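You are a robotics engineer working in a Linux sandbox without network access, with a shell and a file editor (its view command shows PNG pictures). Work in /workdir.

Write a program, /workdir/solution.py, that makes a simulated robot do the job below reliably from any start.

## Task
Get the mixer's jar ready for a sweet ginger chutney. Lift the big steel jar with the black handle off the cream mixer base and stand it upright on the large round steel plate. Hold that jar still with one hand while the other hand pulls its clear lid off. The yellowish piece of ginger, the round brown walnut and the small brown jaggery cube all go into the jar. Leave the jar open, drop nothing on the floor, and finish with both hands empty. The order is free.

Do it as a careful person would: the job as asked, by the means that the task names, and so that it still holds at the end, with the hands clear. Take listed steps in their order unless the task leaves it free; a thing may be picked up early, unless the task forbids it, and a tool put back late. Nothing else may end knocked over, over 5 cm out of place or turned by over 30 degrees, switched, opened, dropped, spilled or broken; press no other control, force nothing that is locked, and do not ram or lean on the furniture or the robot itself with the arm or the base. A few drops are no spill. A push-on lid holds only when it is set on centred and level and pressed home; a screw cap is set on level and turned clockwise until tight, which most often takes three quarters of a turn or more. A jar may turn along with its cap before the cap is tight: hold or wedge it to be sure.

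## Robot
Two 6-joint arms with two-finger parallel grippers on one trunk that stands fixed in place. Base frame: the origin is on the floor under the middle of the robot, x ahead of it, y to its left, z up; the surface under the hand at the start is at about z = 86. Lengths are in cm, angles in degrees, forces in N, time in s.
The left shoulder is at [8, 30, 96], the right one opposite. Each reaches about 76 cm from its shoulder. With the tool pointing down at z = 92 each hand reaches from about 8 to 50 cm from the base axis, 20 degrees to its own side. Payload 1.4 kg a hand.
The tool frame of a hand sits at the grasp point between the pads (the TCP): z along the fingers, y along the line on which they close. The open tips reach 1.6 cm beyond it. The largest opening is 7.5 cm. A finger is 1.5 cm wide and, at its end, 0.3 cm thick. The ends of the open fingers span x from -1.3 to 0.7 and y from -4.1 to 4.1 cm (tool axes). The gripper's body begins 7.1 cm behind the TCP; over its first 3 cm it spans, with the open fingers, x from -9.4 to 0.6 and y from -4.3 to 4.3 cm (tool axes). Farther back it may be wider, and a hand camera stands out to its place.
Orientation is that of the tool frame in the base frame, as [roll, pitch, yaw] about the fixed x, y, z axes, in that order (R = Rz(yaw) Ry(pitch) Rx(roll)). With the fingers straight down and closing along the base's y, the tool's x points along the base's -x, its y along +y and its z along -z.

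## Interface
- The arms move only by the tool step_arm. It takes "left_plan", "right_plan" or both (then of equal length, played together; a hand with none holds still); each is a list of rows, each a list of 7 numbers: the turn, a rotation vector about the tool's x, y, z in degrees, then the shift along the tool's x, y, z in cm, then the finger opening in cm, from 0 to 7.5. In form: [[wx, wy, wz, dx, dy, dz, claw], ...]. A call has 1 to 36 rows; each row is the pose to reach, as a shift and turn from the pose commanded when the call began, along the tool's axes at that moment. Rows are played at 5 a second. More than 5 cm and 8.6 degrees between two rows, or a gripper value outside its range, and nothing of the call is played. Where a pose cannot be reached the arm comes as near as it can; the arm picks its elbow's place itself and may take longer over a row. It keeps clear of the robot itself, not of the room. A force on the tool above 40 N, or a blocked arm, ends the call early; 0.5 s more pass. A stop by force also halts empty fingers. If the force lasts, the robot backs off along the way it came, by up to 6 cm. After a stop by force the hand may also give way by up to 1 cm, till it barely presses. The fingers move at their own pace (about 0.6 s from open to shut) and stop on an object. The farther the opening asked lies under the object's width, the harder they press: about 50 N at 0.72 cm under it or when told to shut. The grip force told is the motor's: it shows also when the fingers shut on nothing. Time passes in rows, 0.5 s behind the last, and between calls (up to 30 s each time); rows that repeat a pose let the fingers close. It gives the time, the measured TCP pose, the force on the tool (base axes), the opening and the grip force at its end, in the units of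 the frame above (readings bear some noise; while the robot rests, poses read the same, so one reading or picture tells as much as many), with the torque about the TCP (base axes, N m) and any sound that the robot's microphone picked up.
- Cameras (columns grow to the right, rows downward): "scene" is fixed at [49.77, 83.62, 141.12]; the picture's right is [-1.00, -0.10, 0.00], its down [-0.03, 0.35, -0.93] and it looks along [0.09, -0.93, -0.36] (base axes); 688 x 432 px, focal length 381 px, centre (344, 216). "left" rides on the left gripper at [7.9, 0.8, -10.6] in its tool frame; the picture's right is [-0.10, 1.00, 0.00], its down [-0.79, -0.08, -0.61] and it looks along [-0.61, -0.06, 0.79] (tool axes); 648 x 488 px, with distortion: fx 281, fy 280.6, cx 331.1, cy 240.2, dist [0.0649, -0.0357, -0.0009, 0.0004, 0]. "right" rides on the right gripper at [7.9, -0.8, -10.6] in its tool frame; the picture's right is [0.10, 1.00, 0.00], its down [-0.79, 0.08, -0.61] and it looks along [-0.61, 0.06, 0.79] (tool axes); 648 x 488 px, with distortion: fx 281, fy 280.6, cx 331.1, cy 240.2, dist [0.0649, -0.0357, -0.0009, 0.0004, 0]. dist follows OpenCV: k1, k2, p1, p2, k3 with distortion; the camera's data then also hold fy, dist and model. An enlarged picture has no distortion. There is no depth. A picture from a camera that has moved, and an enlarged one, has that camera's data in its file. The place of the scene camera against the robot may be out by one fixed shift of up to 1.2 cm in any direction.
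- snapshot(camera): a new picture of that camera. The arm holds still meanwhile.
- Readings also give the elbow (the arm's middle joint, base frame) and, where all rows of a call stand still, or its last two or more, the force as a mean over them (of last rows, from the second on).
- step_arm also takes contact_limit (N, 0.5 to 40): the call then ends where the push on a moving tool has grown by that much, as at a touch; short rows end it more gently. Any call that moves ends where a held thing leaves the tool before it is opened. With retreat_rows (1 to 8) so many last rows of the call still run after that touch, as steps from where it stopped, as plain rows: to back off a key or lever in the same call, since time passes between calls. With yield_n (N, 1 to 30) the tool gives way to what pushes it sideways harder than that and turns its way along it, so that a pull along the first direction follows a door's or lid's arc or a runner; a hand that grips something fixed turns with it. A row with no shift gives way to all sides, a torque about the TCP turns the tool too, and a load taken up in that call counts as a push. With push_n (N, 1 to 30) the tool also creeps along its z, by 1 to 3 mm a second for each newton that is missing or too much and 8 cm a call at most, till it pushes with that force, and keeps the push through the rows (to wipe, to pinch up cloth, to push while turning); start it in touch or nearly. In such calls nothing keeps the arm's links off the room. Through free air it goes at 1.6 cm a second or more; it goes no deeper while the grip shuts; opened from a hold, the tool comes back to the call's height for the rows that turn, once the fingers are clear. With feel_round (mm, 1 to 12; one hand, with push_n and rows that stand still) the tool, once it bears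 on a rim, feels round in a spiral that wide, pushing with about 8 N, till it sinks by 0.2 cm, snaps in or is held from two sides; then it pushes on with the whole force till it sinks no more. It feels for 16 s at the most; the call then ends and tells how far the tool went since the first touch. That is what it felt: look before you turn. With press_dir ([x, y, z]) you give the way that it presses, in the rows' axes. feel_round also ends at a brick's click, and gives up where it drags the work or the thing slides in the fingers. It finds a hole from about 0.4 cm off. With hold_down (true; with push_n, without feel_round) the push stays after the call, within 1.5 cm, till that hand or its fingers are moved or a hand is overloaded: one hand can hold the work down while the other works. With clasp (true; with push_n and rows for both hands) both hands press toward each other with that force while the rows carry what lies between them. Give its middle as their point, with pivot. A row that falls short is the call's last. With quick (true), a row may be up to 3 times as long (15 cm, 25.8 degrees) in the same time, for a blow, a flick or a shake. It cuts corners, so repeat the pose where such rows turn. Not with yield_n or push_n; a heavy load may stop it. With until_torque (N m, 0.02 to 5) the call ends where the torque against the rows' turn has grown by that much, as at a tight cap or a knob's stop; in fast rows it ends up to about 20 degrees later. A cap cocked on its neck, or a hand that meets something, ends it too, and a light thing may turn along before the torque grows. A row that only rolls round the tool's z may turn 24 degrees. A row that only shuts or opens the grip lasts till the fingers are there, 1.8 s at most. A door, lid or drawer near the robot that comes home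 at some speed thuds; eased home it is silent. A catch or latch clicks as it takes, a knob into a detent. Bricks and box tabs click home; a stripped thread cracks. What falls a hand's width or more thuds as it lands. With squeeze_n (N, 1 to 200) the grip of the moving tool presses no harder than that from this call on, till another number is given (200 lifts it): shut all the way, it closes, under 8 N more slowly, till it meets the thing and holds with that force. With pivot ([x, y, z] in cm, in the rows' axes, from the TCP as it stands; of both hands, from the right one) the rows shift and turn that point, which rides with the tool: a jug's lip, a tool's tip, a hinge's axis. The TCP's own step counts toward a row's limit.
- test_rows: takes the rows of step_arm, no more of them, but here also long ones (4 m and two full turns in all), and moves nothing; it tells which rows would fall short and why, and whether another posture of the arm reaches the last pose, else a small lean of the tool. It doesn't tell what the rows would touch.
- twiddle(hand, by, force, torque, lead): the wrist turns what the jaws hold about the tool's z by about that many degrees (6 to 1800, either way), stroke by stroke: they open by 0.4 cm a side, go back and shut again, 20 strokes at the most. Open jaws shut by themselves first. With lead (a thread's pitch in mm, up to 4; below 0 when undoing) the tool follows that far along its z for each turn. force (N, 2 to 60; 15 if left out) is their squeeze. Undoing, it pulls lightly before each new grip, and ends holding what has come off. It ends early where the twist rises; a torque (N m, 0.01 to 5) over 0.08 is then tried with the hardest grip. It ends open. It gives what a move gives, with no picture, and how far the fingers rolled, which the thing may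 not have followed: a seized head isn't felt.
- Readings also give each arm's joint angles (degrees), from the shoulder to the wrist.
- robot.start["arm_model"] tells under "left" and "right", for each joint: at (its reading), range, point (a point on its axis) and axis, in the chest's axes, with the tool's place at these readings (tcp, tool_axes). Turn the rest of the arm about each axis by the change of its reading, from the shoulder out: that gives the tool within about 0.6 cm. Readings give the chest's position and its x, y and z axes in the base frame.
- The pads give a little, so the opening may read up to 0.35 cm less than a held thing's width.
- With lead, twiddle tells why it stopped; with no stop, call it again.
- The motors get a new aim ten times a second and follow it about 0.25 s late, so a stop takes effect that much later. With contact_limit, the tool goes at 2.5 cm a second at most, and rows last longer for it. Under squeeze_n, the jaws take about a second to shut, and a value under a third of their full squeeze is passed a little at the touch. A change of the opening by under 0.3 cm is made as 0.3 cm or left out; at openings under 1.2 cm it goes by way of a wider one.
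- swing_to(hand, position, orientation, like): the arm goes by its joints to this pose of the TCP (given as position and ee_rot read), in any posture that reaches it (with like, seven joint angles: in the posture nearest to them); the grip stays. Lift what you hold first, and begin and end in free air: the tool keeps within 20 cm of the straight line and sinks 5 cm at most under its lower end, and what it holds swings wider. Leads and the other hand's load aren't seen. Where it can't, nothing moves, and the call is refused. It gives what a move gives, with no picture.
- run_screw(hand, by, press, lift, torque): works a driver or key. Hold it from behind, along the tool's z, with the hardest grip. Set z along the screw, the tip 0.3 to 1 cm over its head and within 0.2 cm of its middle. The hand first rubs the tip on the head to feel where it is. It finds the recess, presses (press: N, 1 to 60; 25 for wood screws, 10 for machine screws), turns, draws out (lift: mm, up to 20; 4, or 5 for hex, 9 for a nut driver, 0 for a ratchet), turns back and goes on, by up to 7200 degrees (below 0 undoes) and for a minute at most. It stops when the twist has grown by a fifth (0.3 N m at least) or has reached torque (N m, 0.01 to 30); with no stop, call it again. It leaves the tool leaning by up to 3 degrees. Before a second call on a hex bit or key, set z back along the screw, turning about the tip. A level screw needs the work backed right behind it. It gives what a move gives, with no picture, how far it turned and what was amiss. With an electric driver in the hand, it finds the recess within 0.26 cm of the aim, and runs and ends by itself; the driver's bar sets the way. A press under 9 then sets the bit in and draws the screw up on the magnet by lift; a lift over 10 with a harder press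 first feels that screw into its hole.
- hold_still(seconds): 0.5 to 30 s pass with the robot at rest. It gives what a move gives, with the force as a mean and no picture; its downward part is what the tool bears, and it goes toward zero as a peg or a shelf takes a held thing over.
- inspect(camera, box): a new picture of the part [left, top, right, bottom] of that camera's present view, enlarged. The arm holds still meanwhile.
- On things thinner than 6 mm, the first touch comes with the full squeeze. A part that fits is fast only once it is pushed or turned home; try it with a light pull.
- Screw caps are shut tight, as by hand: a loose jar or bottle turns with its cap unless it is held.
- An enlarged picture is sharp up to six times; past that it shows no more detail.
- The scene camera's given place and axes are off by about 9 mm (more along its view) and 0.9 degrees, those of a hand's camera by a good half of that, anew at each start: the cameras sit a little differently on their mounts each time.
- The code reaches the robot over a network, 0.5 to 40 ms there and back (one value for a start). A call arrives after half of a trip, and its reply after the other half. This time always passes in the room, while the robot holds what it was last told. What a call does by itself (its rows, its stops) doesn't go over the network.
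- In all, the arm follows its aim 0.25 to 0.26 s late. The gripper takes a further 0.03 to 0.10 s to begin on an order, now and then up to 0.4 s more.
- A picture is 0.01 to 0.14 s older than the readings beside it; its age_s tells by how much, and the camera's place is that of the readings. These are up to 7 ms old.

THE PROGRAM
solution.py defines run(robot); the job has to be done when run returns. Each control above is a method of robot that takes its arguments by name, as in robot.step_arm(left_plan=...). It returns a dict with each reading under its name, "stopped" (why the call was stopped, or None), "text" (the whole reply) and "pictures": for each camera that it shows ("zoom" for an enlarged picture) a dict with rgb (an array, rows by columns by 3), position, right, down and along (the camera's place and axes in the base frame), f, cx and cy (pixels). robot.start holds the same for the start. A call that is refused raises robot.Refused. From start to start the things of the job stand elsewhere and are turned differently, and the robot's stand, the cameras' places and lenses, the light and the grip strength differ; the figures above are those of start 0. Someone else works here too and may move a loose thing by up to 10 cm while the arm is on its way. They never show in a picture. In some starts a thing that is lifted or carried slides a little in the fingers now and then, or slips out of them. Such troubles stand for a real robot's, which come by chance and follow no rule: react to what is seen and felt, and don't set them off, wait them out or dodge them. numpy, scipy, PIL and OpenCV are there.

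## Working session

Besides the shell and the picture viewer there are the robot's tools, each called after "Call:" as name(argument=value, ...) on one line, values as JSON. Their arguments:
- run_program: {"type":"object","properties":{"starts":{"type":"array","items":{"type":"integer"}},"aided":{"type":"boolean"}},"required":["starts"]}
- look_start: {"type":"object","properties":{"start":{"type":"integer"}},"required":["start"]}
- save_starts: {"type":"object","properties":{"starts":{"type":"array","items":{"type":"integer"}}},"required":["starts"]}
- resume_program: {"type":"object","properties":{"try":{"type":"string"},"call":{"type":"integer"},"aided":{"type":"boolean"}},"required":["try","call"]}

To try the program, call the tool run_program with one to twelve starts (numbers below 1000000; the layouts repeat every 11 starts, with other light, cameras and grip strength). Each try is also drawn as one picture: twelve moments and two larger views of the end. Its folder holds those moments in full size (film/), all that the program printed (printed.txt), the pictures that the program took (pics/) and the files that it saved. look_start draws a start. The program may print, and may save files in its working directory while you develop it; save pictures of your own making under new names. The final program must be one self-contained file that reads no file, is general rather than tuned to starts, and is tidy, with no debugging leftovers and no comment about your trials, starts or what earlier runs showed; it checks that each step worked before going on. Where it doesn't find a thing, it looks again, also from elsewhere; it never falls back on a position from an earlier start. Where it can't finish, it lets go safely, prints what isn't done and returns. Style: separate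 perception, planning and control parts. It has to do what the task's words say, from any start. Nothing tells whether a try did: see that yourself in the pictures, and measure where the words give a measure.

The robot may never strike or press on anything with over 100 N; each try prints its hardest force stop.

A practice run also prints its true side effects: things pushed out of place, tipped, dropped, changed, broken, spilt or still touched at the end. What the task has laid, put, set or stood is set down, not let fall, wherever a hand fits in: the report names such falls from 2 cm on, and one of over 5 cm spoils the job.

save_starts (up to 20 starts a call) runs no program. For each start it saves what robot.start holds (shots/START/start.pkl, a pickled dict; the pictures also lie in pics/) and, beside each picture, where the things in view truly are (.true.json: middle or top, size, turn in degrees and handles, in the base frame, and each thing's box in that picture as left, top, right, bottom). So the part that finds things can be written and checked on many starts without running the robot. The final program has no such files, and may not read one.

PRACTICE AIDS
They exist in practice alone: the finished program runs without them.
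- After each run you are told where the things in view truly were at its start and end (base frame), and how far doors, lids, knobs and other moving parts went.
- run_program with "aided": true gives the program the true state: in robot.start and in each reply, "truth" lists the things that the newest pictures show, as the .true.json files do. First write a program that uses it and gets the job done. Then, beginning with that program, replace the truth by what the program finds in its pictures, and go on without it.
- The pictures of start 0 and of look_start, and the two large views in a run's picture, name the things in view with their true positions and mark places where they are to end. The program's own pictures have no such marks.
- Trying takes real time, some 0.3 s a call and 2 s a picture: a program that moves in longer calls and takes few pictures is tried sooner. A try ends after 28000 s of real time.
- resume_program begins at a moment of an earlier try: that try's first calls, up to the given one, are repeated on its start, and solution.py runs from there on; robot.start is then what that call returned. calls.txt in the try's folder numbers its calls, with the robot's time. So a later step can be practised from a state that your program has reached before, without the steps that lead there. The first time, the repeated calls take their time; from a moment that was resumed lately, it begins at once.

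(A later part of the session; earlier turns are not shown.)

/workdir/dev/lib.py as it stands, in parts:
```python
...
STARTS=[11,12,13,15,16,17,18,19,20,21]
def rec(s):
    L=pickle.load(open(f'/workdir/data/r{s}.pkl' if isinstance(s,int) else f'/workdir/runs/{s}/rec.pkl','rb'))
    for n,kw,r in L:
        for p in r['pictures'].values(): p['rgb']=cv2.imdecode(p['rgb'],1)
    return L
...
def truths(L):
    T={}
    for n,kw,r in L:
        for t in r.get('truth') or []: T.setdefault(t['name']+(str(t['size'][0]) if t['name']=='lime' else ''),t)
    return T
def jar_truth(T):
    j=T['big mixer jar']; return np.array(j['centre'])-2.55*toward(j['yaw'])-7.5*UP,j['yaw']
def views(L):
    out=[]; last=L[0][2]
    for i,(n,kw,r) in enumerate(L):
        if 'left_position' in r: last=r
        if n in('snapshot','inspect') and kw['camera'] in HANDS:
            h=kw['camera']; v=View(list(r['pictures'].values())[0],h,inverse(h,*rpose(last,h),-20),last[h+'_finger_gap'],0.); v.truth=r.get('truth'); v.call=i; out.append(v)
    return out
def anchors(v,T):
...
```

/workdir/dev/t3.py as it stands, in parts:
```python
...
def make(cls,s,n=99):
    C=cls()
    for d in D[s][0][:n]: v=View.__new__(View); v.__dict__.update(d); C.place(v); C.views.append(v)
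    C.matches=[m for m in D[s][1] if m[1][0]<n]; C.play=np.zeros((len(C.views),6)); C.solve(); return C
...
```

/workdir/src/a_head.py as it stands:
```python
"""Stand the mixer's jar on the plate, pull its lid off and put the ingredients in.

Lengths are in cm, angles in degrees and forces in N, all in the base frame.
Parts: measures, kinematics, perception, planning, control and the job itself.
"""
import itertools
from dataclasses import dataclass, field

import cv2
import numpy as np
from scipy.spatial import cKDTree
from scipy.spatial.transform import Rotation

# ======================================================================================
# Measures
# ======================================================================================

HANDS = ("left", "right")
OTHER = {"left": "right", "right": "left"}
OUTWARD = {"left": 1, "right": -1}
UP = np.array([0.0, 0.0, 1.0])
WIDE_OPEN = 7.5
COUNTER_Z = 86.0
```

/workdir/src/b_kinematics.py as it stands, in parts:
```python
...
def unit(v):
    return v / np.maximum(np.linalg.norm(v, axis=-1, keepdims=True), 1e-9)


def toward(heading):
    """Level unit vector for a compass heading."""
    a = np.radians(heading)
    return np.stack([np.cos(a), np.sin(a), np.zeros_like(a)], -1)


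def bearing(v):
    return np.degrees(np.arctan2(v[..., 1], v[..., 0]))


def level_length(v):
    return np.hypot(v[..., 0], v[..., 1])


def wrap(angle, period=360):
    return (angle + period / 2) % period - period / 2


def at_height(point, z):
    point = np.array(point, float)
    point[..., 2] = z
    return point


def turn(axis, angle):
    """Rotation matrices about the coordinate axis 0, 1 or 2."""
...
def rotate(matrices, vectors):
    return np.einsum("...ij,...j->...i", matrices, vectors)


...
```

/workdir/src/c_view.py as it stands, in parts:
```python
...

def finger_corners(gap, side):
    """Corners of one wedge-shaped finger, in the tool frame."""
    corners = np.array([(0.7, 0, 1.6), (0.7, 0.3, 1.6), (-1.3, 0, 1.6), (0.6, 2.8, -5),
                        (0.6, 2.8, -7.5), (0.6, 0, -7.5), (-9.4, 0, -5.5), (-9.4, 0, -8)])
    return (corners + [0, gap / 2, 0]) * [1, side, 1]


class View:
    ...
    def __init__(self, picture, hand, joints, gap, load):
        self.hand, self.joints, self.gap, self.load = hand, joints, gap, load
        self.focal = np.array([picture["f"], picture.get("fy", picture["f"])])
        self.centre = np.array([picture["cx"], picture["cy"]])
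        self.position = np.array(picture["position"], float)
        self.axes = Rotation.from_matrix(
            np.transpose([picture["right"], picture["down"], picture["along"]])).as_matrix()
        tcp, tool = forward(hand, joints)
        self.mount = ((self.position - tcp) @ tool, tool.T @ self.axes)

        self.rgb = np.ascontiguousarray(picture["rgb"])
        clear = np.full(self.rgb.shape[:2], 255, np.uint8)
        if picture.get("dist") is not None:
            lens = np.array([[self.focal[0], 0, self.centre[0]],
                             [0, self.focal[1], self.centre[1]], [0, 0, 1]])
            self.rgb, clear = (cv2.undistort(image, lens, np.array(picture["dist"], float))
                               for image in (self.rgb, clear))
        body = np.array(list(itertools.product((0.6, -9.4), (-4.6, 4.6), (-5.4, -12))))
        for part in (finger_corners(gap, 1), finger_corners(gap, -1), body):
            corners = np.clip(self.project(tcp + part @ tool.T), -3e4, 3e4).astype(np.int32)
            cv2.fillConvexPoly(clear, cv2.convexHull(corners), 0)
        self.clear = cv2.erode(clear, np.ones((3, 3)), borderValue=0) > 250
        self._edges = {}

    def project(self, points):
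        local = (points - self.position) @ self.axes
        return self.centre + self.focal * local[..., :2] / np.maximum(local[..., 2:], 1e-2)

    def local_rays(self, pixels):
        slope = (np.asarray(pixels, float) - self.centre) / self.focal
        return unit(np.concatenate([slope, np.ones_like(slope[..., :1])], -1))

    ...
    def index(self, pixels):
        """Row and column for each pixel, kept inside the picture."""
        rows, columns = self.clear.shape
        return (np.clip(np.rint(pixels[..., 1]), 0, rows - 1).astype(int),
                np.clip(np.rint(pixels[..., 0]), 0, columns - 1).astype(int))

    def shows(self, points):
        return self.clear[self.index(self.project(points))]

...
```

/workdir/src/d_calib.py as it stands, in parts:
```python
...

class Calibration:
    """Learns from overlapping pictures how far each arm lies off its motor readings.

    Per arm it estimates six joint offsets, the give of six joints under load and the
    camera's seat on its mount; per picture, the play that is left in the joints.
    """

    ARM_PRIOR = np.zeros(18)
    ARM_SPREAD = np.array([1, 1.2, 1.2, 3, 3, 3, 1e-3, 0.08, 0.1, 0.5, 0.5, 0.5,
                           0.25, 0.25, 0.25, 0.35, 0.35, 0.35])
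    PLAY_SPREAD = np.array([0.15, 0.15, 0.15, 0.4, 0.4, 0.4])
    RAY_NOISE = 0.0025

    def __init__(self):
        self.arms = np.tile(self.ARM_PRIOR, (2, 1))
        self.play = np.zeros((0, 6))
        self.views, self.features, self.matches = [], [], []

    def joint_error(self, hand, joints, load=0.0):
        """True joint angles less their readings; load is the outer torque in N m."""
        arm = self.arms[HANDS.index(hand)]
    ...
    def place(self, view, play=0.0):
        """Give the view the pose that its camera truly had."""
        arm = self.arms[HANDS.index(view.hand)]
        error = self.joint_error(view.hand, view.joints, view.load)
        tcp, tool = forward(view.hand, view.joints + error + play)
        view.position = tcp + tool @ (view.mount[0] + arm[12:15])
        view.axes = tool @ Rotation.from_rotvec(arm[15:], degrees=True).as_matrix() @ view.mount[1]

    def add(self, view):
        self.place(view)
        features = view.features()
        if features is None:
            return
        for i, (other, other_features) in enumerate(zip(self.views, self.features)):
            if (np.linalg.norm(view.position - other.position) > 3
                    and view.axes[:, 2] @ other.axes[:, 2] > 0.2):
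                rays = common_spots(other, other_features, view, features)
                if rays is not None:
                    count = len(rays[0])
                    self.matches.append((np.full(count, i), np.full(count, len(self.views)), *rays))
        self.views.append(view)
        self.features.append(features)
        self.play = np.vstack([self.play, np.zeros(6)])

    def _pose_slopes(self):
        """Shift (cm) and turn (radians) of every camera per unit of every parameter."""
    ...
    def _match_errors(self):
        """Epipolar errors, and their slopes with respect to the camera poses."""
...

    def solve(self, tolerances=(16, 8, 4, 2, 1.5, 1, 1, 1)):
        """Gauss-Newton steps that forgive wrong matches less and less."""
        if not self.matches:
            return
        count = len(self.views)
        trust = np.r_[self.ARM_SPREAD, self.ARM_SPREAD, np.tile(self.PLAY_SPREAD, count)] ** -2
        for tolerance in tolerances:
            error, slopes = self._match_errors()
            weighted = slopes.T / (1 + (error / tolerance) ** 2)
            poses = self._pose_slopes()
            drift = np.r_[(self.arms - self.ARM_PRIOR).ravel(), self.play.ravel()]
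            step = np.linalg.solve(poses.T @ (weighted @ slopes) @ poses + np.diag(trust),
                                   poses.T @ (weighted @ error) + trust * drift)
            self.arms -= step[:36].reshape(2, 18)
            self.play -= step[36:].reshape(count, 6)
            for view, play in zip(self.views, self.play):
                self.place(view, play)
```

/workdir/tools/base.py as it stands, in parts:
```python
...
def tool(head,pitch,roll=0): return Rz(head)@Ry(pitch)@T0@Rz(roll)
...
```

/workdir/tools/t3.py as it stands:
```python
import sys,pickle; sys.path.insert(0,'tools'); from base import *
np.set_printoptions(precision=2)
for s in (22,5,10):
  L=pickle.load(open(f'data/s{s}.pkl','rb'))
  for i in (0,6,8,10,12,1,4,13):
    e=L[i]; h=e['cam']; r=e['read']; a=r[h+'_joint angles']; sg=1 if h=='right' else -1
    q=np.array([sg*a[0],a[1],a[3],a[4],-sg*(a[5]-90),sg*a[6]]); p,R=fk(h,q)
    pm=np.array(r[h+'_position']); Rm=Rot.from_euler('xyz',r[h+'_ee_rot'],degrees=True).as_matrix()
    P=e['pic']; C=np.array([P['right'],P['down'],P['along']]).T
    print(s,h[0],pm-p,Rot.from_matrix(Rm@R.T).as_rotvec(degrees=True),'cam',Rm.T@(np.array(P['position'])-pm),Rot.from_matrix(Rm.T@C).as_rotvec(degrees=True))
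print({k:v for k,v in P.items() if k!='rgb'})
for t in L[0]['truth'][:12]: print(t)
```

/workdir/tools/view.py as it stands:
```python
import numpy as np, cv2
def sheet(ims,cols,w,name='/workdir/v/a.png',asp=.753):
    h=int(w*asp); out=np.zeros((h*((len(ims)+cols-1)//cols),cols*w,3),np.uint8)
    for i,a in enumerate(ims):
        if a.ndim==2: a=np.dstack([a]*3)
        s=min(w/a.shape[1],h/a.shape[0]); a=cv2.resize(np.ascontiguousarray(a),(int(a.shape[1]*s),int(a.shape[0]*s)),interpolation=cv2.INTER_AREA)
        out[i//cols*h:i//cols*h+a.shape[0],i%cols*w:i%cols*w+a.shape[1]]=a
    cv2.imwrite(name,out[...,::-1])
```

View /workdir/v/a.png

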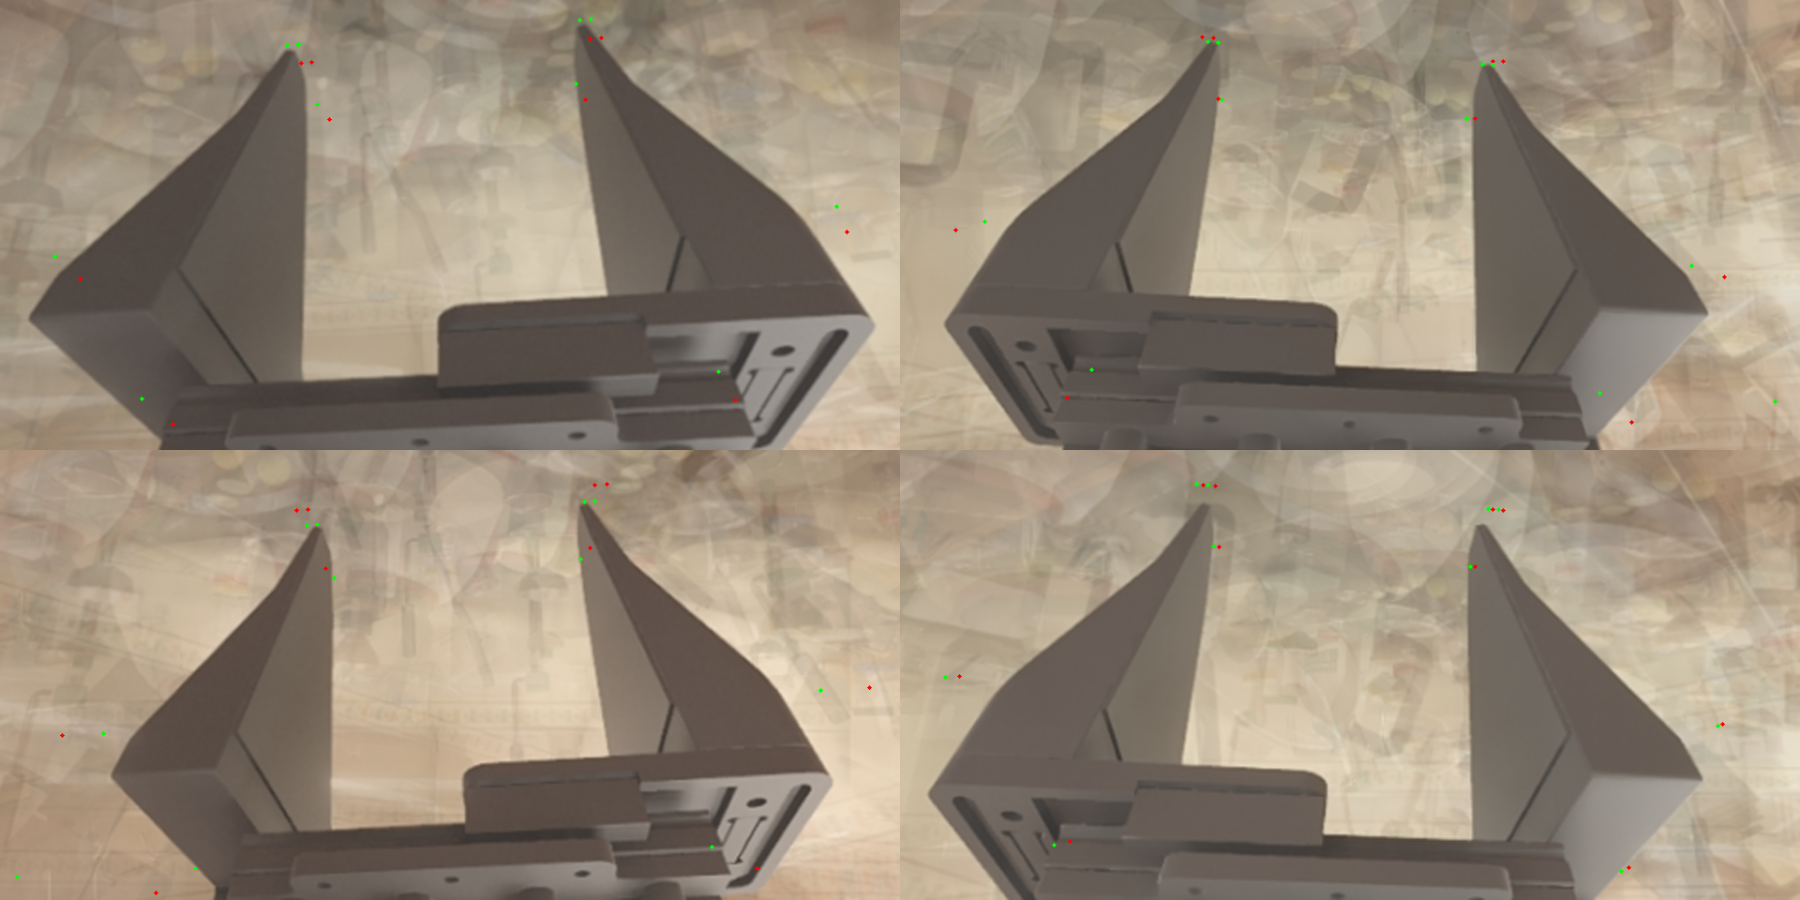

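```bash
cd /workdir && cat >> src/a_head.py <<'E'
# The things of the job. Heights on the jar count from its foot.
MIXER_SEAT_Z = COUNTER_Z + 15.0
PLATE_FLOOR_Z = COUNTER_Z + 0.4
PLATE_RADIUS, PLATE_HEIGHT = 12.2, 1.6
JAR_RADIUS, JAR_HEIGHT, JAR_FOOT_RADIUS = 6.55, 15.0, 4.85
HANDLE_REACH, HANDLE_RADIUS, HANDLE_LOW, HANDLE_HIGH = 10.85, 0.83, 5.05, 13.75
LID_RADIUS, LID_HEIGHT, KNOB_RADIUS = 6.9, 4.0, 1.65

E
python - <<'E'
s=open('src/c_view.py').read()
a=s.index("        clear = np.full"); b=s.index("    def project")
s=s[:a]+'''        self.clear = np.full(self.rgb.shape[:2], 255, np.uint8)
        if picture.get("dist") is not None:
            lens = np.array([[self.focal[0], 0, self.centre[0]],
                             [0, self.focal[1], self.centre[1]], [0, 0, 1]])
            self.rgb, self.clear = (cv2.undistort(image, lens, np.array(picture["dist"], float))
                                    for image in (self.rgb, self.clear))
        self._frame = self.clear
        self._edges = {}

    def mask_gripper(self, tcp, tool):
        """Note which pixels the hand's own gripper leaves clear."""
        clear = self._frame.copy()
        body = np.array(list(itertools.product((0.6, -9.4), (-4.6, 4.6), (-5.4, -12))))
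        for part in (finger_corners(self.gap, 1), finger_corners(self.gap, -1), body):
            corners = np.clip(self.project(tcp + part @ tool.T), -3e4, 3e4).astype(np.int32)
            cv2.fillConvexPoly(clear, cv2.convexHull(corners), 0)
        self.clear = cv2.erode(clear, np.ones((3, 3)), borderValue=0) > 250

'''+s[b:]
s=s.rstrip('\n')+'''

    def edges(self, spread):
        """Edge strength (0 to 255) for each direction of the edge's normal, blurred by spread."""
        if spread not in self._edges:
            image = cv2.GaussianBlur(np.log(self.rgb.astype(np.float32) + 25), (0, 0), 1.0)
            gx, gy = (cv2.Sobel(image, cv2.CV_32F, k, 1 - k) / 8 for k in (1, 0))
            xx, yy, xy = (cv2.transform(product, np.full((1, 3), 1 / 3))
                          for product in (gx * gx, gy * gy, gx * gy))
            angle, power = 0.5 * np.arctan2(2 * xy, xx - yy), xx + yy
            rows, columns = np.indices(power.shape, np.float32)
            crest = self.clear.copy()
            for way in (1, -1):
                crest &= power >= cv2.remap(power, columns + way * np.cos(angle),
                                            rows + way * np.sin(angle), cv2.INTER_LINEAR)
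            strength, angle = power[crest] / (power[crest] + 0.022 ** 2), angle[crest]
            layers = []
            for normal in np.arange(EDGE_DIRECTIONS) * np.pi / EDGE_DIRECTIONS:
                layer = np.zeros_like(power)
                layer[crest] = strength * np.cos(angle - normal) ** 20
                blurred = cv2.GaussianBlur(layer, (0, 0), spread)
                layers.append(cv2.convertScaleAbs(blurred, alpha=255 * 2.5 * spread))
            self._edges[spread] = np.stack(layers, -1)
        return self._edges[spread]

'''
s=s.replace('''

def finger_corners''','''
EDGE_DIRECTIONS = 12
FINGERTIPS = np.array([[0.6, 3.88, 1.55], [0.6, -3.88, 1.55]])


def finger_corners''',1)
open('src/c_view.py','w').write(s)
s=open('src/d_calib.py').read()
s=s.replace("as_matrix() @ view.mount[1]\n","as_matrix() @ view.mount[1]\n        return tcp, tool\n").replace("        self.place(view)\n        features","        view.mask_gripper(*self.place(view))\n        features")
s=s.replace('''class Calibration:''','''def fingertip_rays(views):
    """Rays (camera frame) to the open fingertips: they stay dark while the scenery changes."""
    view = views[0]
    grey = np.sort([other.rgb.mean(2) for other in views], axis=0)[len(views) // 3:].mean(0)
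    grey = cv2.GaussianBlur(grey, (0, 0), 0.7)
    rays = []
    for tip in FINGERTIPS:
        root = tip * [1, 1.15, 1] - [0.3, 0, 4]
        local = (np.array([tip, root]) - view.mount[0]) @ view.mount[1]
        (u, v), (root_u, root_v) = np.rint(view.centre + view.focal * local[:, :2] / local[:, 2:]).astype(int)
        finger, scenery = grey[root_v, root_u], np.median(grey[v - 25:v + 5, u - 25:u + 25])
        _, labels = cv2.connectedComponents((grey < (finger + scenery) / 2).astype(np.uint8))
        rows, columns = np.nonzero(labels[v - 25:v + 25, u - 30:u + 30] == labels[root_v, root_u])
        if scenery < finger + 20 or not len(rows) or rows[0] == 0 or (rows < rows[0] + 3).sum() > 25:
            return None
        rays.append(view.local_rays([u - 30 + columns[rows < rows[0] + 2].mean(), v - 25 + rows[0]]))
    return np.array(rays)


class Calibration:''')
open('src/d_calib.py','w').write(s)
E
cat > src/e_outline.py <<'E'

# ======================================================================================
# Perception: the jar, its lid and the plate, by their outlines
#
# An outline is a pair (points, tangents) about the thing's foot, as seen from an eye.
# ======================================================================================


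def arc(radius, height, middle, span, count):
    angles = middle + span * ((np.arange(count) + 0.5) / count - 0.5)
    return radius * toward(angles) + height * UP, toward(angles + 90)


def stroke(start, end, count):
    share = (np.arange(count)[:, None] + 0.5) / count
    return start + share * (end - start), np.tile(unit(end - start), (count, 1))


def joined(parts):
    return tuple(np.concatenate(column) for column in zip(*parts))


def flanks(eye, lower, upper, count):
    """Both sides of a cone between two (radius, height) circles."""
    half = np.degrees(np.arccos(min(0.99, upper[0] / level_length(eye))))
    sides = toward(bearing(eye) + np.array([half, -half]))
    return joined(stroke(lower[0] * side + lower[1] * UP, upper[0] * side + upper[1] * UP, count)
                  for side in sides)


def hidden_by_jar(eye, points):
    sight = points - eye
    share = np.clip(-(sight[:, :2] @ eye[:2]) / (sight[:, :2] ** 2).sum(1), 0, 1)
    nearest = eye + share[:, None] * sight
    return (level_length(nearest) < JAR_RADIUS) & (nearest[:, 2] < JAR_HEIGHT + 1)


def plate_outline(eye):
    return joined([arc(PLATE_RADIUS, PLATE_HEIGHT, 0, 360, 64),
                   arc(10.9, 0.35, bearing(eye) + 180, 200, 16)])


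def lid_outline(eye):
    front = bearing(eye)
    parts = [arc(LID_RADIUS, 0, front, 160, 14), arc(LID_RADIUS, 1, front, 160, 10),
             flanks(eye, (LID_RADIUS, 0), (LID_RADIUS, 1), 1)]
    if eye[2] > 0:
        parts += [flanks(eye, (KNOB_RADIUS, 2.8), (KNOB_RADIUS, 3.8), 2),
                  arc(1.5, LID_HEIGHT, front + 180, 80, 3)]
    return joined(parts)


def handle_outline(eye, yaw):
    out, low, high = toward(yaw), HANDLE_LOW * UP, HANDLE_HIGH * UP
    points, tangents = joined([
        stroke(HANDLE_REACH * out + low + UP, HANDLE_REACH * out + high - UP, 10),
        stroke(7 * out + high, 9.7 * out + high, 4), stroke(6.6 * out + low, 9.7 * out + low, 4)])
    aside = HANDLE_RADIUS * unit(np.cross(tangents, points - eye))
    points, tangents = joined([(points + aside, tangents), (points - aside, tangents)])
    seen = ~hidden_by_jar(eye, points)
    return points[seen], tangents[seen]


@dataclass
class Jar:
    foot: np.ndarray
    yaw: float = None  # the way its handle points
    lidded: bool = True
    seated: bool = True  # on the mixer base

    def outline(self, eye):
        front = bearing(eye)
        parts = [flanks(eye, (6.0, 4.6), (JAR_RADIUS, 14.6), 14)]
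        if self.lidded:
            points, tangents = lid_outline(eye - JAR_HEIGHT * UP)
            parts.append((points + JAR_HEIGHT * UP, tangents))
        else:
            parts.append(arc(6.5, JAR_HEIGHT, front, 360 if eye[2] > JAR_HEIGHT else 140, 32))
        if self.seated:
            parts += [arc(5.6, 0, front, 130, 10), arc(5.4, 1.4, front, 130, 10)]
        else:
            parts += [arc(JAR_FOOT_RADIUS, 0, front, 150, 14)]
        if self.yaw is not None:
            parts.append(handle_outline(eye, self.yaw))
        return joined(parts)


def edge_support(view, outline, near, places, spread):
    """For places close to near: summed edge strength along the outline, and its points in view."""
    points, tangents = outline
    along = view.project(near + points + 0.1 * tangents) - view.project(near + points)
    normal = np.rint(np.arctan2(along[:, 0], -along[:, 1]) * EDGE_DIRECTIONS / np.pi).astype(int)
    rows, columns = view.index(view.project(places[:, None] + points))
    seen = view.clear[rows, columns]
    strength = view.edges(spread)[rows, columns, normal % EDGE_DIRECTIONS] / 255
    return (strength * seen).sum(1), seen.sum(1)


def outline_match(views, model, near, places, spread):
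    """How well (0 to 1) a thing at each place fits the views; what is out of sight counts little."""
    total, weight = np.zeros(len(places)), np.full(len(places), 10.0)
    for view in views:
        if unit(near - view.position) @ view.axes[:, 2] > 0.2:
            outline = model(view.position - near)
            strength, seen = edge_support(view, outline, near, places, spread)
            unseen = 0.5 * (len(outline[0]) - seen) / len(views)
            total += strength + 0.2 * unseen
            weight += seen + unseen
    return total / weight


def lattice(extents, steps):
    lines = [np.arange(-np.ceil(extent / step), np.ceil(extent / step) + 1) * step
             for extent, step in zip(extents, np.broadcast_to(steps, 3))]
    return np.stack(np.meshgrid(*lines), -1).reshape(-1, 3)


def refine_place(views, model, place, slack):
    """Best place nearby, with a height that may be out by slack, and its match."""
    height = place[2]
    for step, spread in ((0.4, 3.0), (0.2, 1.2), (0.08, 1.2)):
        places = place + lattice((4 * step, 4 * step, 2 * step), step)
        match = outline_match(views, model, place, places, spread)
        best = np.argmax(match - 0.03 * ((places[:, 2] - height) / slack) ** 2)
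        place = places[best]
    return place, match[best]


def locate(views, model, around, radius, slack=0.5):
    """Place and match of a thing within radius of a point, at about that point's height."""
    nearest = min(np.linalg.norm(view.position - around) for view in views) + radius
    cells = lattice((min(radius, 5), min(radius, 5), 0), np.clip(nearest / 60, 0.4, 1.25))
    tiles = lattice((max(radius - 5, 0), max(radius - 5, 0), 0), 11)
    tiles = around + tiles[level_length(tiles) < radius + 5]
    places = np.concatenate([tile + cells for tile in tiles])
    match = np.concatenate([outline_match(views, model, tile, tile + cells, 3.0) for tile in tiles])
    peaks = []
    for _ in range(3):
        peak = places[match.argmax()]
        match[level_length(places - peak) < 1.6] = 0
        peaks.append(refine_place(views, model, peak, slack))
    return max(peaks, key=lambda found: found[1])


def handle_yaw(views, foot, yaws):
    """The likeliest of these yaws for the jar's handle, and how much edge speaks for it."""
    evidence = np.zeros(len(yaws))
    for view in views:
        if view.shows(foot + 9 * UP + HANDLE_REACH * toward(yaws)).any():
            for i, yaw in enumerate(yaws):
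                outline = handle_outline(view.position - foot, yaw)
                strength, seen = edge_support(view, outline, foot, foot[None], 1.2)
                evidence[i] += strength[0] - 0.35 * seen[0]
    return float(wrap(yaws[evidence.argmax()])), evidence.max()

E
cat > dev/t5.py <<'E'
from lib import *
import t3
np.set_printoptions(precision=2)
for s in STARTS:
    L=rec(s); T=truths(L); V=views(L); C=t3.make(Calibration,s,16); R=t3.make(t3.Ref,s)
    for v,p in zip(V,C.play): v.mask_gripper(*C.place(v,p))
    o=f'{s}'
    for k,h in enumerate(HANDS):
        W=[v for v in V if v.hand==h][:8]; r=fingertip_rays(W)
        if r is None: o+=' None'; continue
        r=r@(Rotation.from_rotvec(R.arms[k,15:],degrees=True).as_matrix()@W[0].mount[1]).T; c=W[0].mount[0]+R.arms[k,12:15]
        o+=f' {(c+r*(1.55-c[2])/r[:,2:])[:,:2].ravel()}'
    t=time.time(); c,yaw=jar_truth(T); W=V[:16]
    p,m=locate(W,Jar(None).outline,np.array([30,0,MIXER_SEAT_Z]),80); y,ev=handle_yaw(W,p,np.arange(0,360,2.))
    p2,m2=locate(W,plate_outline,np.array([30,0,86.]),80)
    print(o,'jar',p-c,'%.2f yaw %.0f %.0f'%(m,wrap(y-yaw),ev),'plate',p2-T['steel plate']['centre']+.8*UP,'%.2f t %.1f'%(m2,time.time()-t))
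E
cd dev && python t5.py
```

```text
11 [ 0.48  3.9   0.47 -3.96] [ 0.57  3.88  0.6  -3.97] jar [1.27 2.04 0.  ] 0.44 yaw -132 -1 plate [-0.55  2.22 -0.8 ] 0.57 t 4.8
12 [ 0.51  3.83  0.45 -3.76] [ 0.24  3.73  0.23 -3.84] jar [-0.42 -1.74 -0.8 ] 0.43 yaw -1 16 plate [-0.6  -1.47 -0.4 ] 0.54 t 5.0
13 [ 0.47  4.03  0.44 -3.73] None jar [-0.3   0.32  0.2 ] 0.42 yaw -121 -9 plate [-1.1   0.73 -0.68] 0.56 t 4.7
15 None [ 0.58  3.91  0.62 -3.91] jar [-0.13  0.35 -0.6 ] 0.49 yaw 3 23 plate [-1.36 -0.02 -0.28] 0.65 t 4.4
16 [ 0.95  3.69  1.09 -4.35] [ 0.17  4.08  0.22 -3.78] jar [-1.16 -2.66  0.2 ] 0.39 yaw 2 6 plate [-0.12 -2.3   0.12] 0.50 t 4.4
17 None [ 0.36  4.44  0.52 -3.31] jar [-1.37  1.27 -0.48] 0.42 yaw 1 15 plate [-1.74  0.51  0.04] 0.54 t 4.6
18 [ 0.54  4.04  0.94 -4.16] [ 0.37  4.22  0.48 -3.9 ] jar [ 0.03 -0.79  0.08] 0.38 yaw -136 -3 plate [-1.02  0.03 -0.6 ] 0.42 t 4.7
19 [ 0.38  4.07  0.37 -3.89] [ 0.48  4.14  0.43 -3.91] jar [-1.46 -0.03 -0.76] 0.41 yaw 1 9 plate [-1.82 -0.53 -0.4 ] 0.62 t 4.5
20 [ 0.48  4.09  0.44 -4.07] [ 0.3   4.3   0.34 -3.8 ] jar [-0.92  0.93 -0.32] 0.50 yaw 1 34 plate [-1.7   0.71 -0.2 ] 0.60 t 4.8
21 [ 0.59  3.71  0.72 -3.86] [ 0.79  3.86  0.91 -4.12] jar [ 0.35 -2.75 -0.68] 0.45 yaw -3 9 plate [ 0.75 -2.9  -0.4 ] 0.53 t 4.8
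```

```bash
cd /workdir && python - <<'E'
s=open('src/d_calib.py').read()
s=s.replace("""        self.views, self.features, self.matches = [], [], []
""","""        self.views, self.features, self.matches = [], [], []
        self.fingertips = {}  # hand: (camera mount, rays to the tips)
        self.landmarks = []  # (height, [(view, ray in its camera frame), ...])
""")
a=s.index("    def solve(")
s=s[:a]+'''    def _landmark_errors(self, height, sightings):
        """How far the rays to a point of known height pass it, and the slopes of that."""
        count = len(sightings)
        rays = np.array([view.axes @ ray for view, ray in sightings])
        eyes = np.array([view.position for view, _ in sightings])
        across = np.eye(3) - rays[:, :, None] * rays[:, None]
        level = np.linalg.lstsq(across[..., :2].reshape(-1, 2),
                                rotate(across, eyes - height * UP).ravel(), rcond=None)[0]
        sight = np.r_[level, height] - eyes
        across /= np.linalg.norm(sight, axis=1)[:, None, None]
        slopes = np.zeros((count, 3, len(self.views), 6))
        for k, (view, _) in enumerate(sightings):
            slopes[k, :, self.views.index(view)] = np.hstack([-across[k], np.cross(np.eye(3), rays[k])])
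        loose = across[..., :2].reshape(-1, 2)
        firm = (np.eye(3 * count) - loose @ np.linalg.pinv(loose)) / self.RAY_NOISE
        return firm @ rotate(across, sight).ravel(), firm @ slopes.reshape(3 * count, -1)

    def _fingertip_errors(self, hand):
        """How far the rays to the fingertips pass them, and the slopes for the camera's seat."""
        (eye, axes), rays = self.fingertips[hand]
        seat = self.arms[HANDS.index(hand), 12:]

        def miss(change):
            turned = Rotation.from_rotvec(change[3:], degrees=True).apply(rays @ axes.T)
            return (unit(FINGERTIPS - eye - change[:3]) - turned).ravel() / (2 * self.RAY_NOISE)

        return miss(seat), np.transpose([miss(seat + 1e-4 * k) - miss(seat) for k in np.eye(6)]) / 1e-4

    def solve(self, tolerances=(16, 8, 4, 2, 1.5, 1, 1)):
        """Gauss-Newton steps that forgive wrong matches less and less."""
        if not self.matches:
            return
        count = len(self.views)
        trust = np.r_[self.ARM_SPREAD, self.ARM_SPREAD, np.tile(self.PLAY_SPREAD, count)] ** -2
        for tolerance in tolerances:
            poses = self._pose_slopes()
            terms = [(*self._match_errors(), poses, tolerance)]
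            terms += [(*self._landmark_errors(*mark), poses, 2 * tolerance) for mark in self.landmarks]
            terms += [(*self._fingertip_errors(hand), np.eye(6, len(trust), 18 * HANDS.index(hand) + 12),
                       2 * tolerance) for hand in self.fingertips]
            curvature = np.diag(trust)
            gradient = trust * np.r_[(self.arms - self.ARM_PRIOR).ravel(), self.play.ravel()]
            for error, slopes, to_parameters, scale in terms:
                weighted = slopes.T / (1 + (error / scale) ** 2)
                curvature += to_parameters.T @ (weighted @ slopes) @ to_parameters
                gradient += to_parameters.T @ (weighted @ error)
            step = np.linalg.solve(curvature, gradient)
            self.arms -= step[:36].reshape(2, 18)
            self.play -= step[36:].reshape(count, 6)
            for view, play in zip(self.views, self.play):
                self.place(view, play)

'''
s=s.replace("ARM_PRIOR = np.zeros(18)","ARM_PRIOR = np.r_[np.zeros(7), 0.025, 0.025, 0.5, 0.5, 0.5, np.zeros(6)]")
s=s.replace("""[1, 1.2, 1.2, 3, 3, 3, 1e-3, 0.08, 0.1, 0.5, 0.5, 0.5,
                           0.25, 0.25, 0.25, 0.35, 0.35, 0.35]""","""[0.9, 0.9, 0.9, 2.5, 2.5, 2.5, 1e-3, 0.04, 0.06, 0.4, 0.4, 0.4,
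                           0.35, 0.35, 0.35, 0.35, 0.35, 0.35]""").replace("RAY_NOISE = 0.0025","RAY_NOISE = 0.002").replace("[0.15, 0.15, 0.15, 0.4, 0.4, 0.4]","[0.12, 0.12, 0.12, 0.3, 0.3, 0.3]")
open('src/d_calib.py','w').write(s)
s=open('src/c_view.py').read().replace("[[0.6, 3.88, 1.55], [0.6, -3.88, 1.55]]","[[0.5, 3.9, 1.55], [0.5, -3.9, 1.55]]"); open('src/c_view.py','w').write(s)
s=open('src/e_outline.py').read()
s=s.replace('''def handle_yaw(''','''def sightings(views, model, place, height):
    """For each view that shows the thing well: the ray to its axis at that height over its foot."""
    found = []
    for view in views:
        if view.shows(place + model(view.position - place)[0]).mean() < 0.7:
            continue
        sight = unit(place + height * UP - view.position)
        aside = unit(np.cross(sight, UP))
        frame, best = np.array([aside, np.cross(aside, sight), sight]), place
        for step, spread in ((0.4, 3.0), (0.15, 1.2), (0.04, 1.2)):
            places = best + lattice((6 * step, 6 * step, 0), step) @ frame
            match = outline_match([view], model, best, places, spread)
            best = places[match.argmax()]
        if match.max() > 0.4:
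            found.append((view, unit(best + height * UP - view.position) @ view.axes))
    return found


def handle_yaw(''')
open('src/e_outline.py','w').write(s)
E
cat >> dev/lib.py <<'E'
def calibrated(s,n=16,L=None):
    import t3
    L=L or rec(s); T=truths(L); V=views(L); C=Calibration(); C.views=V[:n]; C.play=np.zeros((len(C.views),6)); C.matches=[m for m in t3.D[s][1] if m[1][0]<n]
    for h in HANDS:
        W=[v for v in V if v.hand==h][:8]; r=fingertip_rays(W)
        if r is not None: C.fingertips[h]=(W[0].mount,r)
    C.solve()
    for v,p in zip(V,C.play): v.mask_gripper(*C.place(v,p))
    W=V[:16]; c,yaw=jar_truth(T)
    p,m=locate(W,Jar(None).outline,c,5); p2,m2=locate(W,plate_outline,at_height(T['steel plate']['centre'],86),5)
    for _ in range(2):
        C.landmarks=[(MIXER_SEAT_Z+9,sightings(W,Jar(None).outline,p,9)),(87.6,sightings(W,plate_outline,p2,1.6))]; C.solve((8,4,2,1,1))
        p,m=locate(W,Jar(None).outline,at_height(p,101),3); p2,m2=locate(W,plate_outline,at_height(p2,86),3)
    for v in V[n:]: v.mask_gripper(*C.place(v))
    return T,V,C,(p,m),(p2,m2)
E
cat > dev/t6.py <<'E'
from lib import *
np.set_printoptions(precision=2)
ims=[];A=[]
for s in STARTS:
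    T,V,C,(p,m),(p2,m2)=calibrated(s,int(sys.argv[1])); c,yaw=jar_truth(T); pl=at_height(T['steel plate']['centre'],86); y,ev=handle_yaw(V[:16],p,np.arange(0,360,2.)); A+=list(C.arms)
    a=bearing(p2-p)-bearing(pl-c); f=lambda X:(p+p2)/2+turn(2,a)@(X-(c+pl)/2)
    E=[at_height(v.position+v.axes@r*(X[2]-v.position[2])/(v.axes@r)[2]-f(X),0)[:2] for v in V[17:20] for nm,X,r in anchors(v,T) if nm[0]!='l']
    print(s,len(C.fingertips),[len(l[1]) for l in C.landmarks],'jar',p-c,'%.2f yaw %.0f %.0f'%(m,wrap(y-yaw),ev),'plate',p2-pl,'%.2f dist %.2f'%(m2,level_length(p-p2)-level_length(c-pl)),np.mean(E,0) if E else '')
    if s in(11,16,18):
      for i in(8,14,5):
        v=V[i]; im=v.rgb.copy(); P=np.r_[Jar(p,y).outline(v.position-p)[0]+p,plate_outline(v.position-p2)[0]+p2]; px=v.project(P)
        a=np.maximum(px.min(0)-15,0).astype(int); b=(px.max(0)+15).astype(int); im=cv2.resize(im[a[1]:b[1],a[0]:b[0]],None,fx=3,fy=3)
        for q in (px-a)*3+1: cv2.circle(im,(int(q[0]),int(q[1])),2,(0,255,0),-1)
        ims.append(im[::-1,::-1])
print(np.mean(A,0),np.std(A,0),sep='\n')
sheet(ims,3,520)
E
cd dev && python t6.py 16; python t6.py 22
```

```text
11 2 [6, 9] jar [ 0.38  1.46 -0.08] 0.61 yaw 2 31 plate [-0.61  1.46  0.12] 0.58 dist 0.26 [ 0.67 -0.46]
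12 2 [5, 9] jar [-0.8  -1.59 -0.08] 0.53 yaw -1 24 plate [-0.54 -1.57  0.08] 0.64 dist -0.06 [0.54 0.09]
13 2 [5, 10] jar [-0.45 -0.25 -0.12] 0.54 yaw -1 18 plate [-0.73  0.23  0.12] 0.56 dist 0.55 [1.07 0.57]
15 1 [5, 11] jar [-0.69  0.43  0.  ] 0.51 yaw 3 20 plate [-1.54 -0.09  0.08] 0.69 dist -0.69 [ 0.45 -0.76]
16 2 [6, 10] jar [-0.74 -3.56  0.  ] 0.52 yaw -2 42 plate [ 0.1  -2.82  0.08] 0.54 dist 0.37 
17 1 [3, 2] jar [-0.99  0.54  0.  ] 0.47 yaw -153 1 plate [-1.05  0.47  0.28] 0.52 dist 0.03 [-0.12  1.07]
18 2 [4, 9] jar [-0.03 -0.56 -0.08] 0.54 yaw 0 18 plate [-0.31 -0.04  0.2 ] 0.49 dist 0.59 [0.93 0.25]
19 2 [5, 10] jar [-1.17 -0.21 -0.08] 0.48 yaw 1 24 plate [-1.46 -0.61  0.08] 0.65 dist -0.40 [ 1.18 -0.25]
20 2 [5, 9] jar [-0.4  1.   0. ] 0.55 yaw 1 18 plate [-1.1   0.62  0.12] 0.63 dist -0.16 [-0.03 -0.24]
21 2 [7, 10] jar [ 0.34 -2.48  0.  ] 0.56 yaw -5 5 plate [ 0.74 -2.55  0.2 ] 0.57 dist -0.20 [ 0.73 -0.06]
[-0.57  0.42 -0.87  1.19 -0.    0.81  0.    0.02  0.    0.47  0.44  0.51 -0.05  0.06 -0.04  0.06 -0.14 -0.07]
[1.09 0.44 0.75 1.87 1.93 2.33 0.   0.01 0.02 0.1  0.06 0.02 0.53 0.34 0.43 0.27 0.3  0.12]
11 2 [6, 9] jar [0.36 1.54 0.  ] 0.61 yaw 2 33 plate [-0.58  1.39  0.2 ] 0.58 dist 0.11 [ 0.54 -0.08]
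12 2 [5, 9] jar [-0.67 -1.46 -0.12] 0.53 yaw 1 19 plate [-0.53 -1.31  0.08] 0.63 dist 0.10 [ 0.44 -0.1 ]
13 2 [5, 10] jar [-0.37 -0.12 -0.2 ] 0.55 yaw -1 19 plate [-0.85  0.3   0.2 ] 0.56 dist 0.57 [1.21 0.55]
15 1 [6, 11] jar [-0.24  0.49  0.  ] 0.55 yaw 3 38 plate [-1.1   0.23  0.12] 0.68 dist -0.45 [ 0.66 -0.27]
16 2 [6, 9] jar [-0.74 -3.45  0.  ] 0.52 yaw -2 31 plate [ 0.13 -2.58  0.08] 0.51 dist 0.49 
17 1 [3, 2] jar [-0.81  0.68  0.  ] 0.48 yaw 1 9 plate [-1.12  0.45  0.48] 0.52 dist 0.21 [-0.02  1.53]
18 2 [4, 9] jar [-0.07 -0.39 -0.08] 0.57 yaw 0 16 plate [-0.43  0.15  0.2 ] 0.49 dist 0.63 [0.77 0.3 ]
19 2 [4, 10] jar [-0.88 -0.17 -0.08] 0.51 yaw 1 34 plate [-1.29 -0.48  0.12] 0.63 dist -0.31 [ 0.94 -0.07]
20 2 [5, 9] jar [-0.44  1.08 -0.08] 0.54 yaw 3 8 plate [-1.3   0.62  0.12] 0.64 dist -0.18 [ 0.48 -0.2 ]
21 2 [6, 10] jar [ 0.37 -2.09  0.  ] 0.57 yaw -5 6 plate [ 0.64 -2.07  0.2 ] 0.53 dist -0.08 [ 0.89 -0.01]
[-0.43  0.32 -0.82  1.16 -0.01  0.86  0.    0.02  0.01  0.46  0.44  0.51 -0.04  0.07 -0.05  0.06 -0.14 -0.07]
[1.04 0.41 0.51 1.93 1.92 2.36 0.   0.01 0.01 0.09 0.05 0.02 0.53 0.33 0.42 0.25 0.31 0.12]
```

View /workdir/v/a.png

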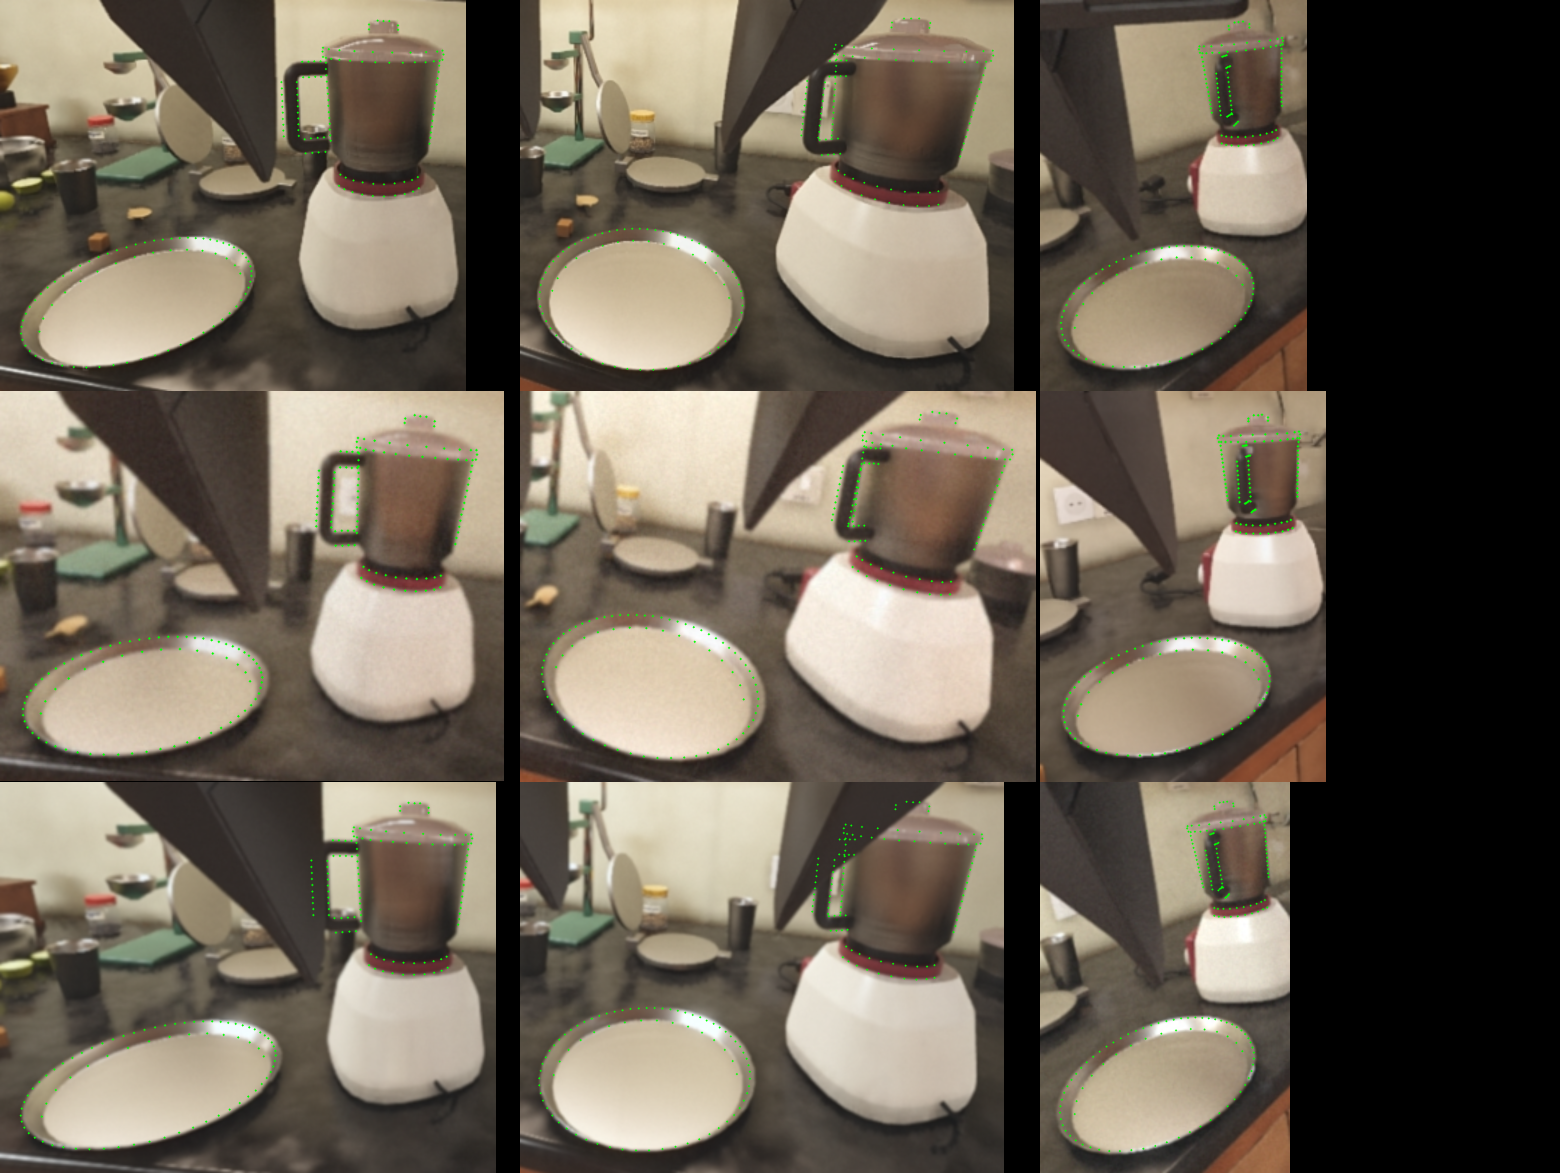

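```bash
cd /workdir && cat > dev/t7.py <<'E'
from lib import *
np.set_printoptions(precision=2)
def tri(S):
    r=np.array([v.axes@x for v,x in S]); e=np.array([v.position for v,_ in S]); A=np.eye(3)-r[:,:,None]*r[:,None]
    return np.linalg.lstsq(A.reshape(-1,3),rotate(A,e).ravel(),rcond=None)[0]
R={k:[] for k in range(3)};AA={k:[] for k in range(3)}
for s in STARTS:
    T,V,C,(p,m),(p2,m2)=calibrated(s,22); c,yaw=jar_truth(T); pl=at_height(T['steel plate']['centre'],86); LM=C.landmarks
    a=bearing(p2-p)-bearing(pl-c); f=lambda X:(p+p2)/2+turn(2,a)@(X-(c+pl)/2)
    T2={k:{**t,'centre':f(np.array(t['centre']))} for k,t in T.items()}; an=[(nm,v,r) for v in V for nm,X,r in anchors(v,T2)]
    o=f'{s}'
    for k in range(3):
        C.landmarks=LM[:k]; C.solve((4,2,1,1,1)); P=[tri(LM[0][1]),tri(LM[1][1])]; X=[c+9*UP,pl+1.6*UP]
        for nm in('walnut','jaggery cube','lime3.5'):
            S=[(v,r) for n,v,r in an if n==nm]; P.append(tri(S) if len(S)>2 else np.full(3,np.nan)); X.append(T[nm]['centre'])
        P=np.array(P);X=np.array(X); g=np.isfinite(P[:,0]); zp=(P[:,0]+1j*P[:,1]); zx=(X[:,0]+1j*X[:,1]); w=((zp[g]-6)*np.conj(zx[g]-6)).sum(); e=(zp-6)/(w/abs(w))+6-zx; e=e/((zx-6)/abs(zx-6))
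        R[k].append(np.r_[(P-X)[:,2],e.real]); AA[k]+=list(C.arms)
for k in R: print(k,'dz,dr',np.nanmean(R[k],0),np.nanstd(R[k],0),'\n',np.mean(AA[k],0))
E
cd dev && python t7.py
```

```text
0 dz,dr [-0.81 -0.74 -0.44 -0.45  0.05  0.14 -0.21 -0.24 -0.16 -0.8 ] [0.2  0.18 0.4  0.23 0.37 0.54 0.74 0.61 0.61 0.91] 
 [-0.41  0.32 -0.84  1.17 -0.01  0.82  0.    0.02  0.01  0.47  0.44  0.51 -0.03  0.06 -0.05  0.04 -0.14 -0.06]
1 dz,dr [-0.06 -0.1   0.14  0.16  0.76 -0.08 -0.21 -0.25 -0.15 -0.87] [0.03 0.1  0.32 0.21 0.48 0.57 0.65 0.62 0.65 0.95] 
 [-0.41  0.32 -0.84  1.17 -0.01  0.82  0.    0.02  0.01  0.47  0.44  0.51 -0.03  0.06 -0.05  0.04 -0.14 -0.06]
2 dz,dr [-0.05 -0.02  0.21  0.22  0.75 -0.14 -0.28 -0.29 -0.2  -0.81] [0.03 0.05 0.27 0.18 0.41 0.56 0.62 0.61 0.63 0.83] 
 [-0.41  0.32 -0.84  1.17 -0.01  0.82  0.    0.02  0.01  0.47  0.44  0.51 -0.03  0.06 -0.05  0.04 -0.14 -0.06]
```

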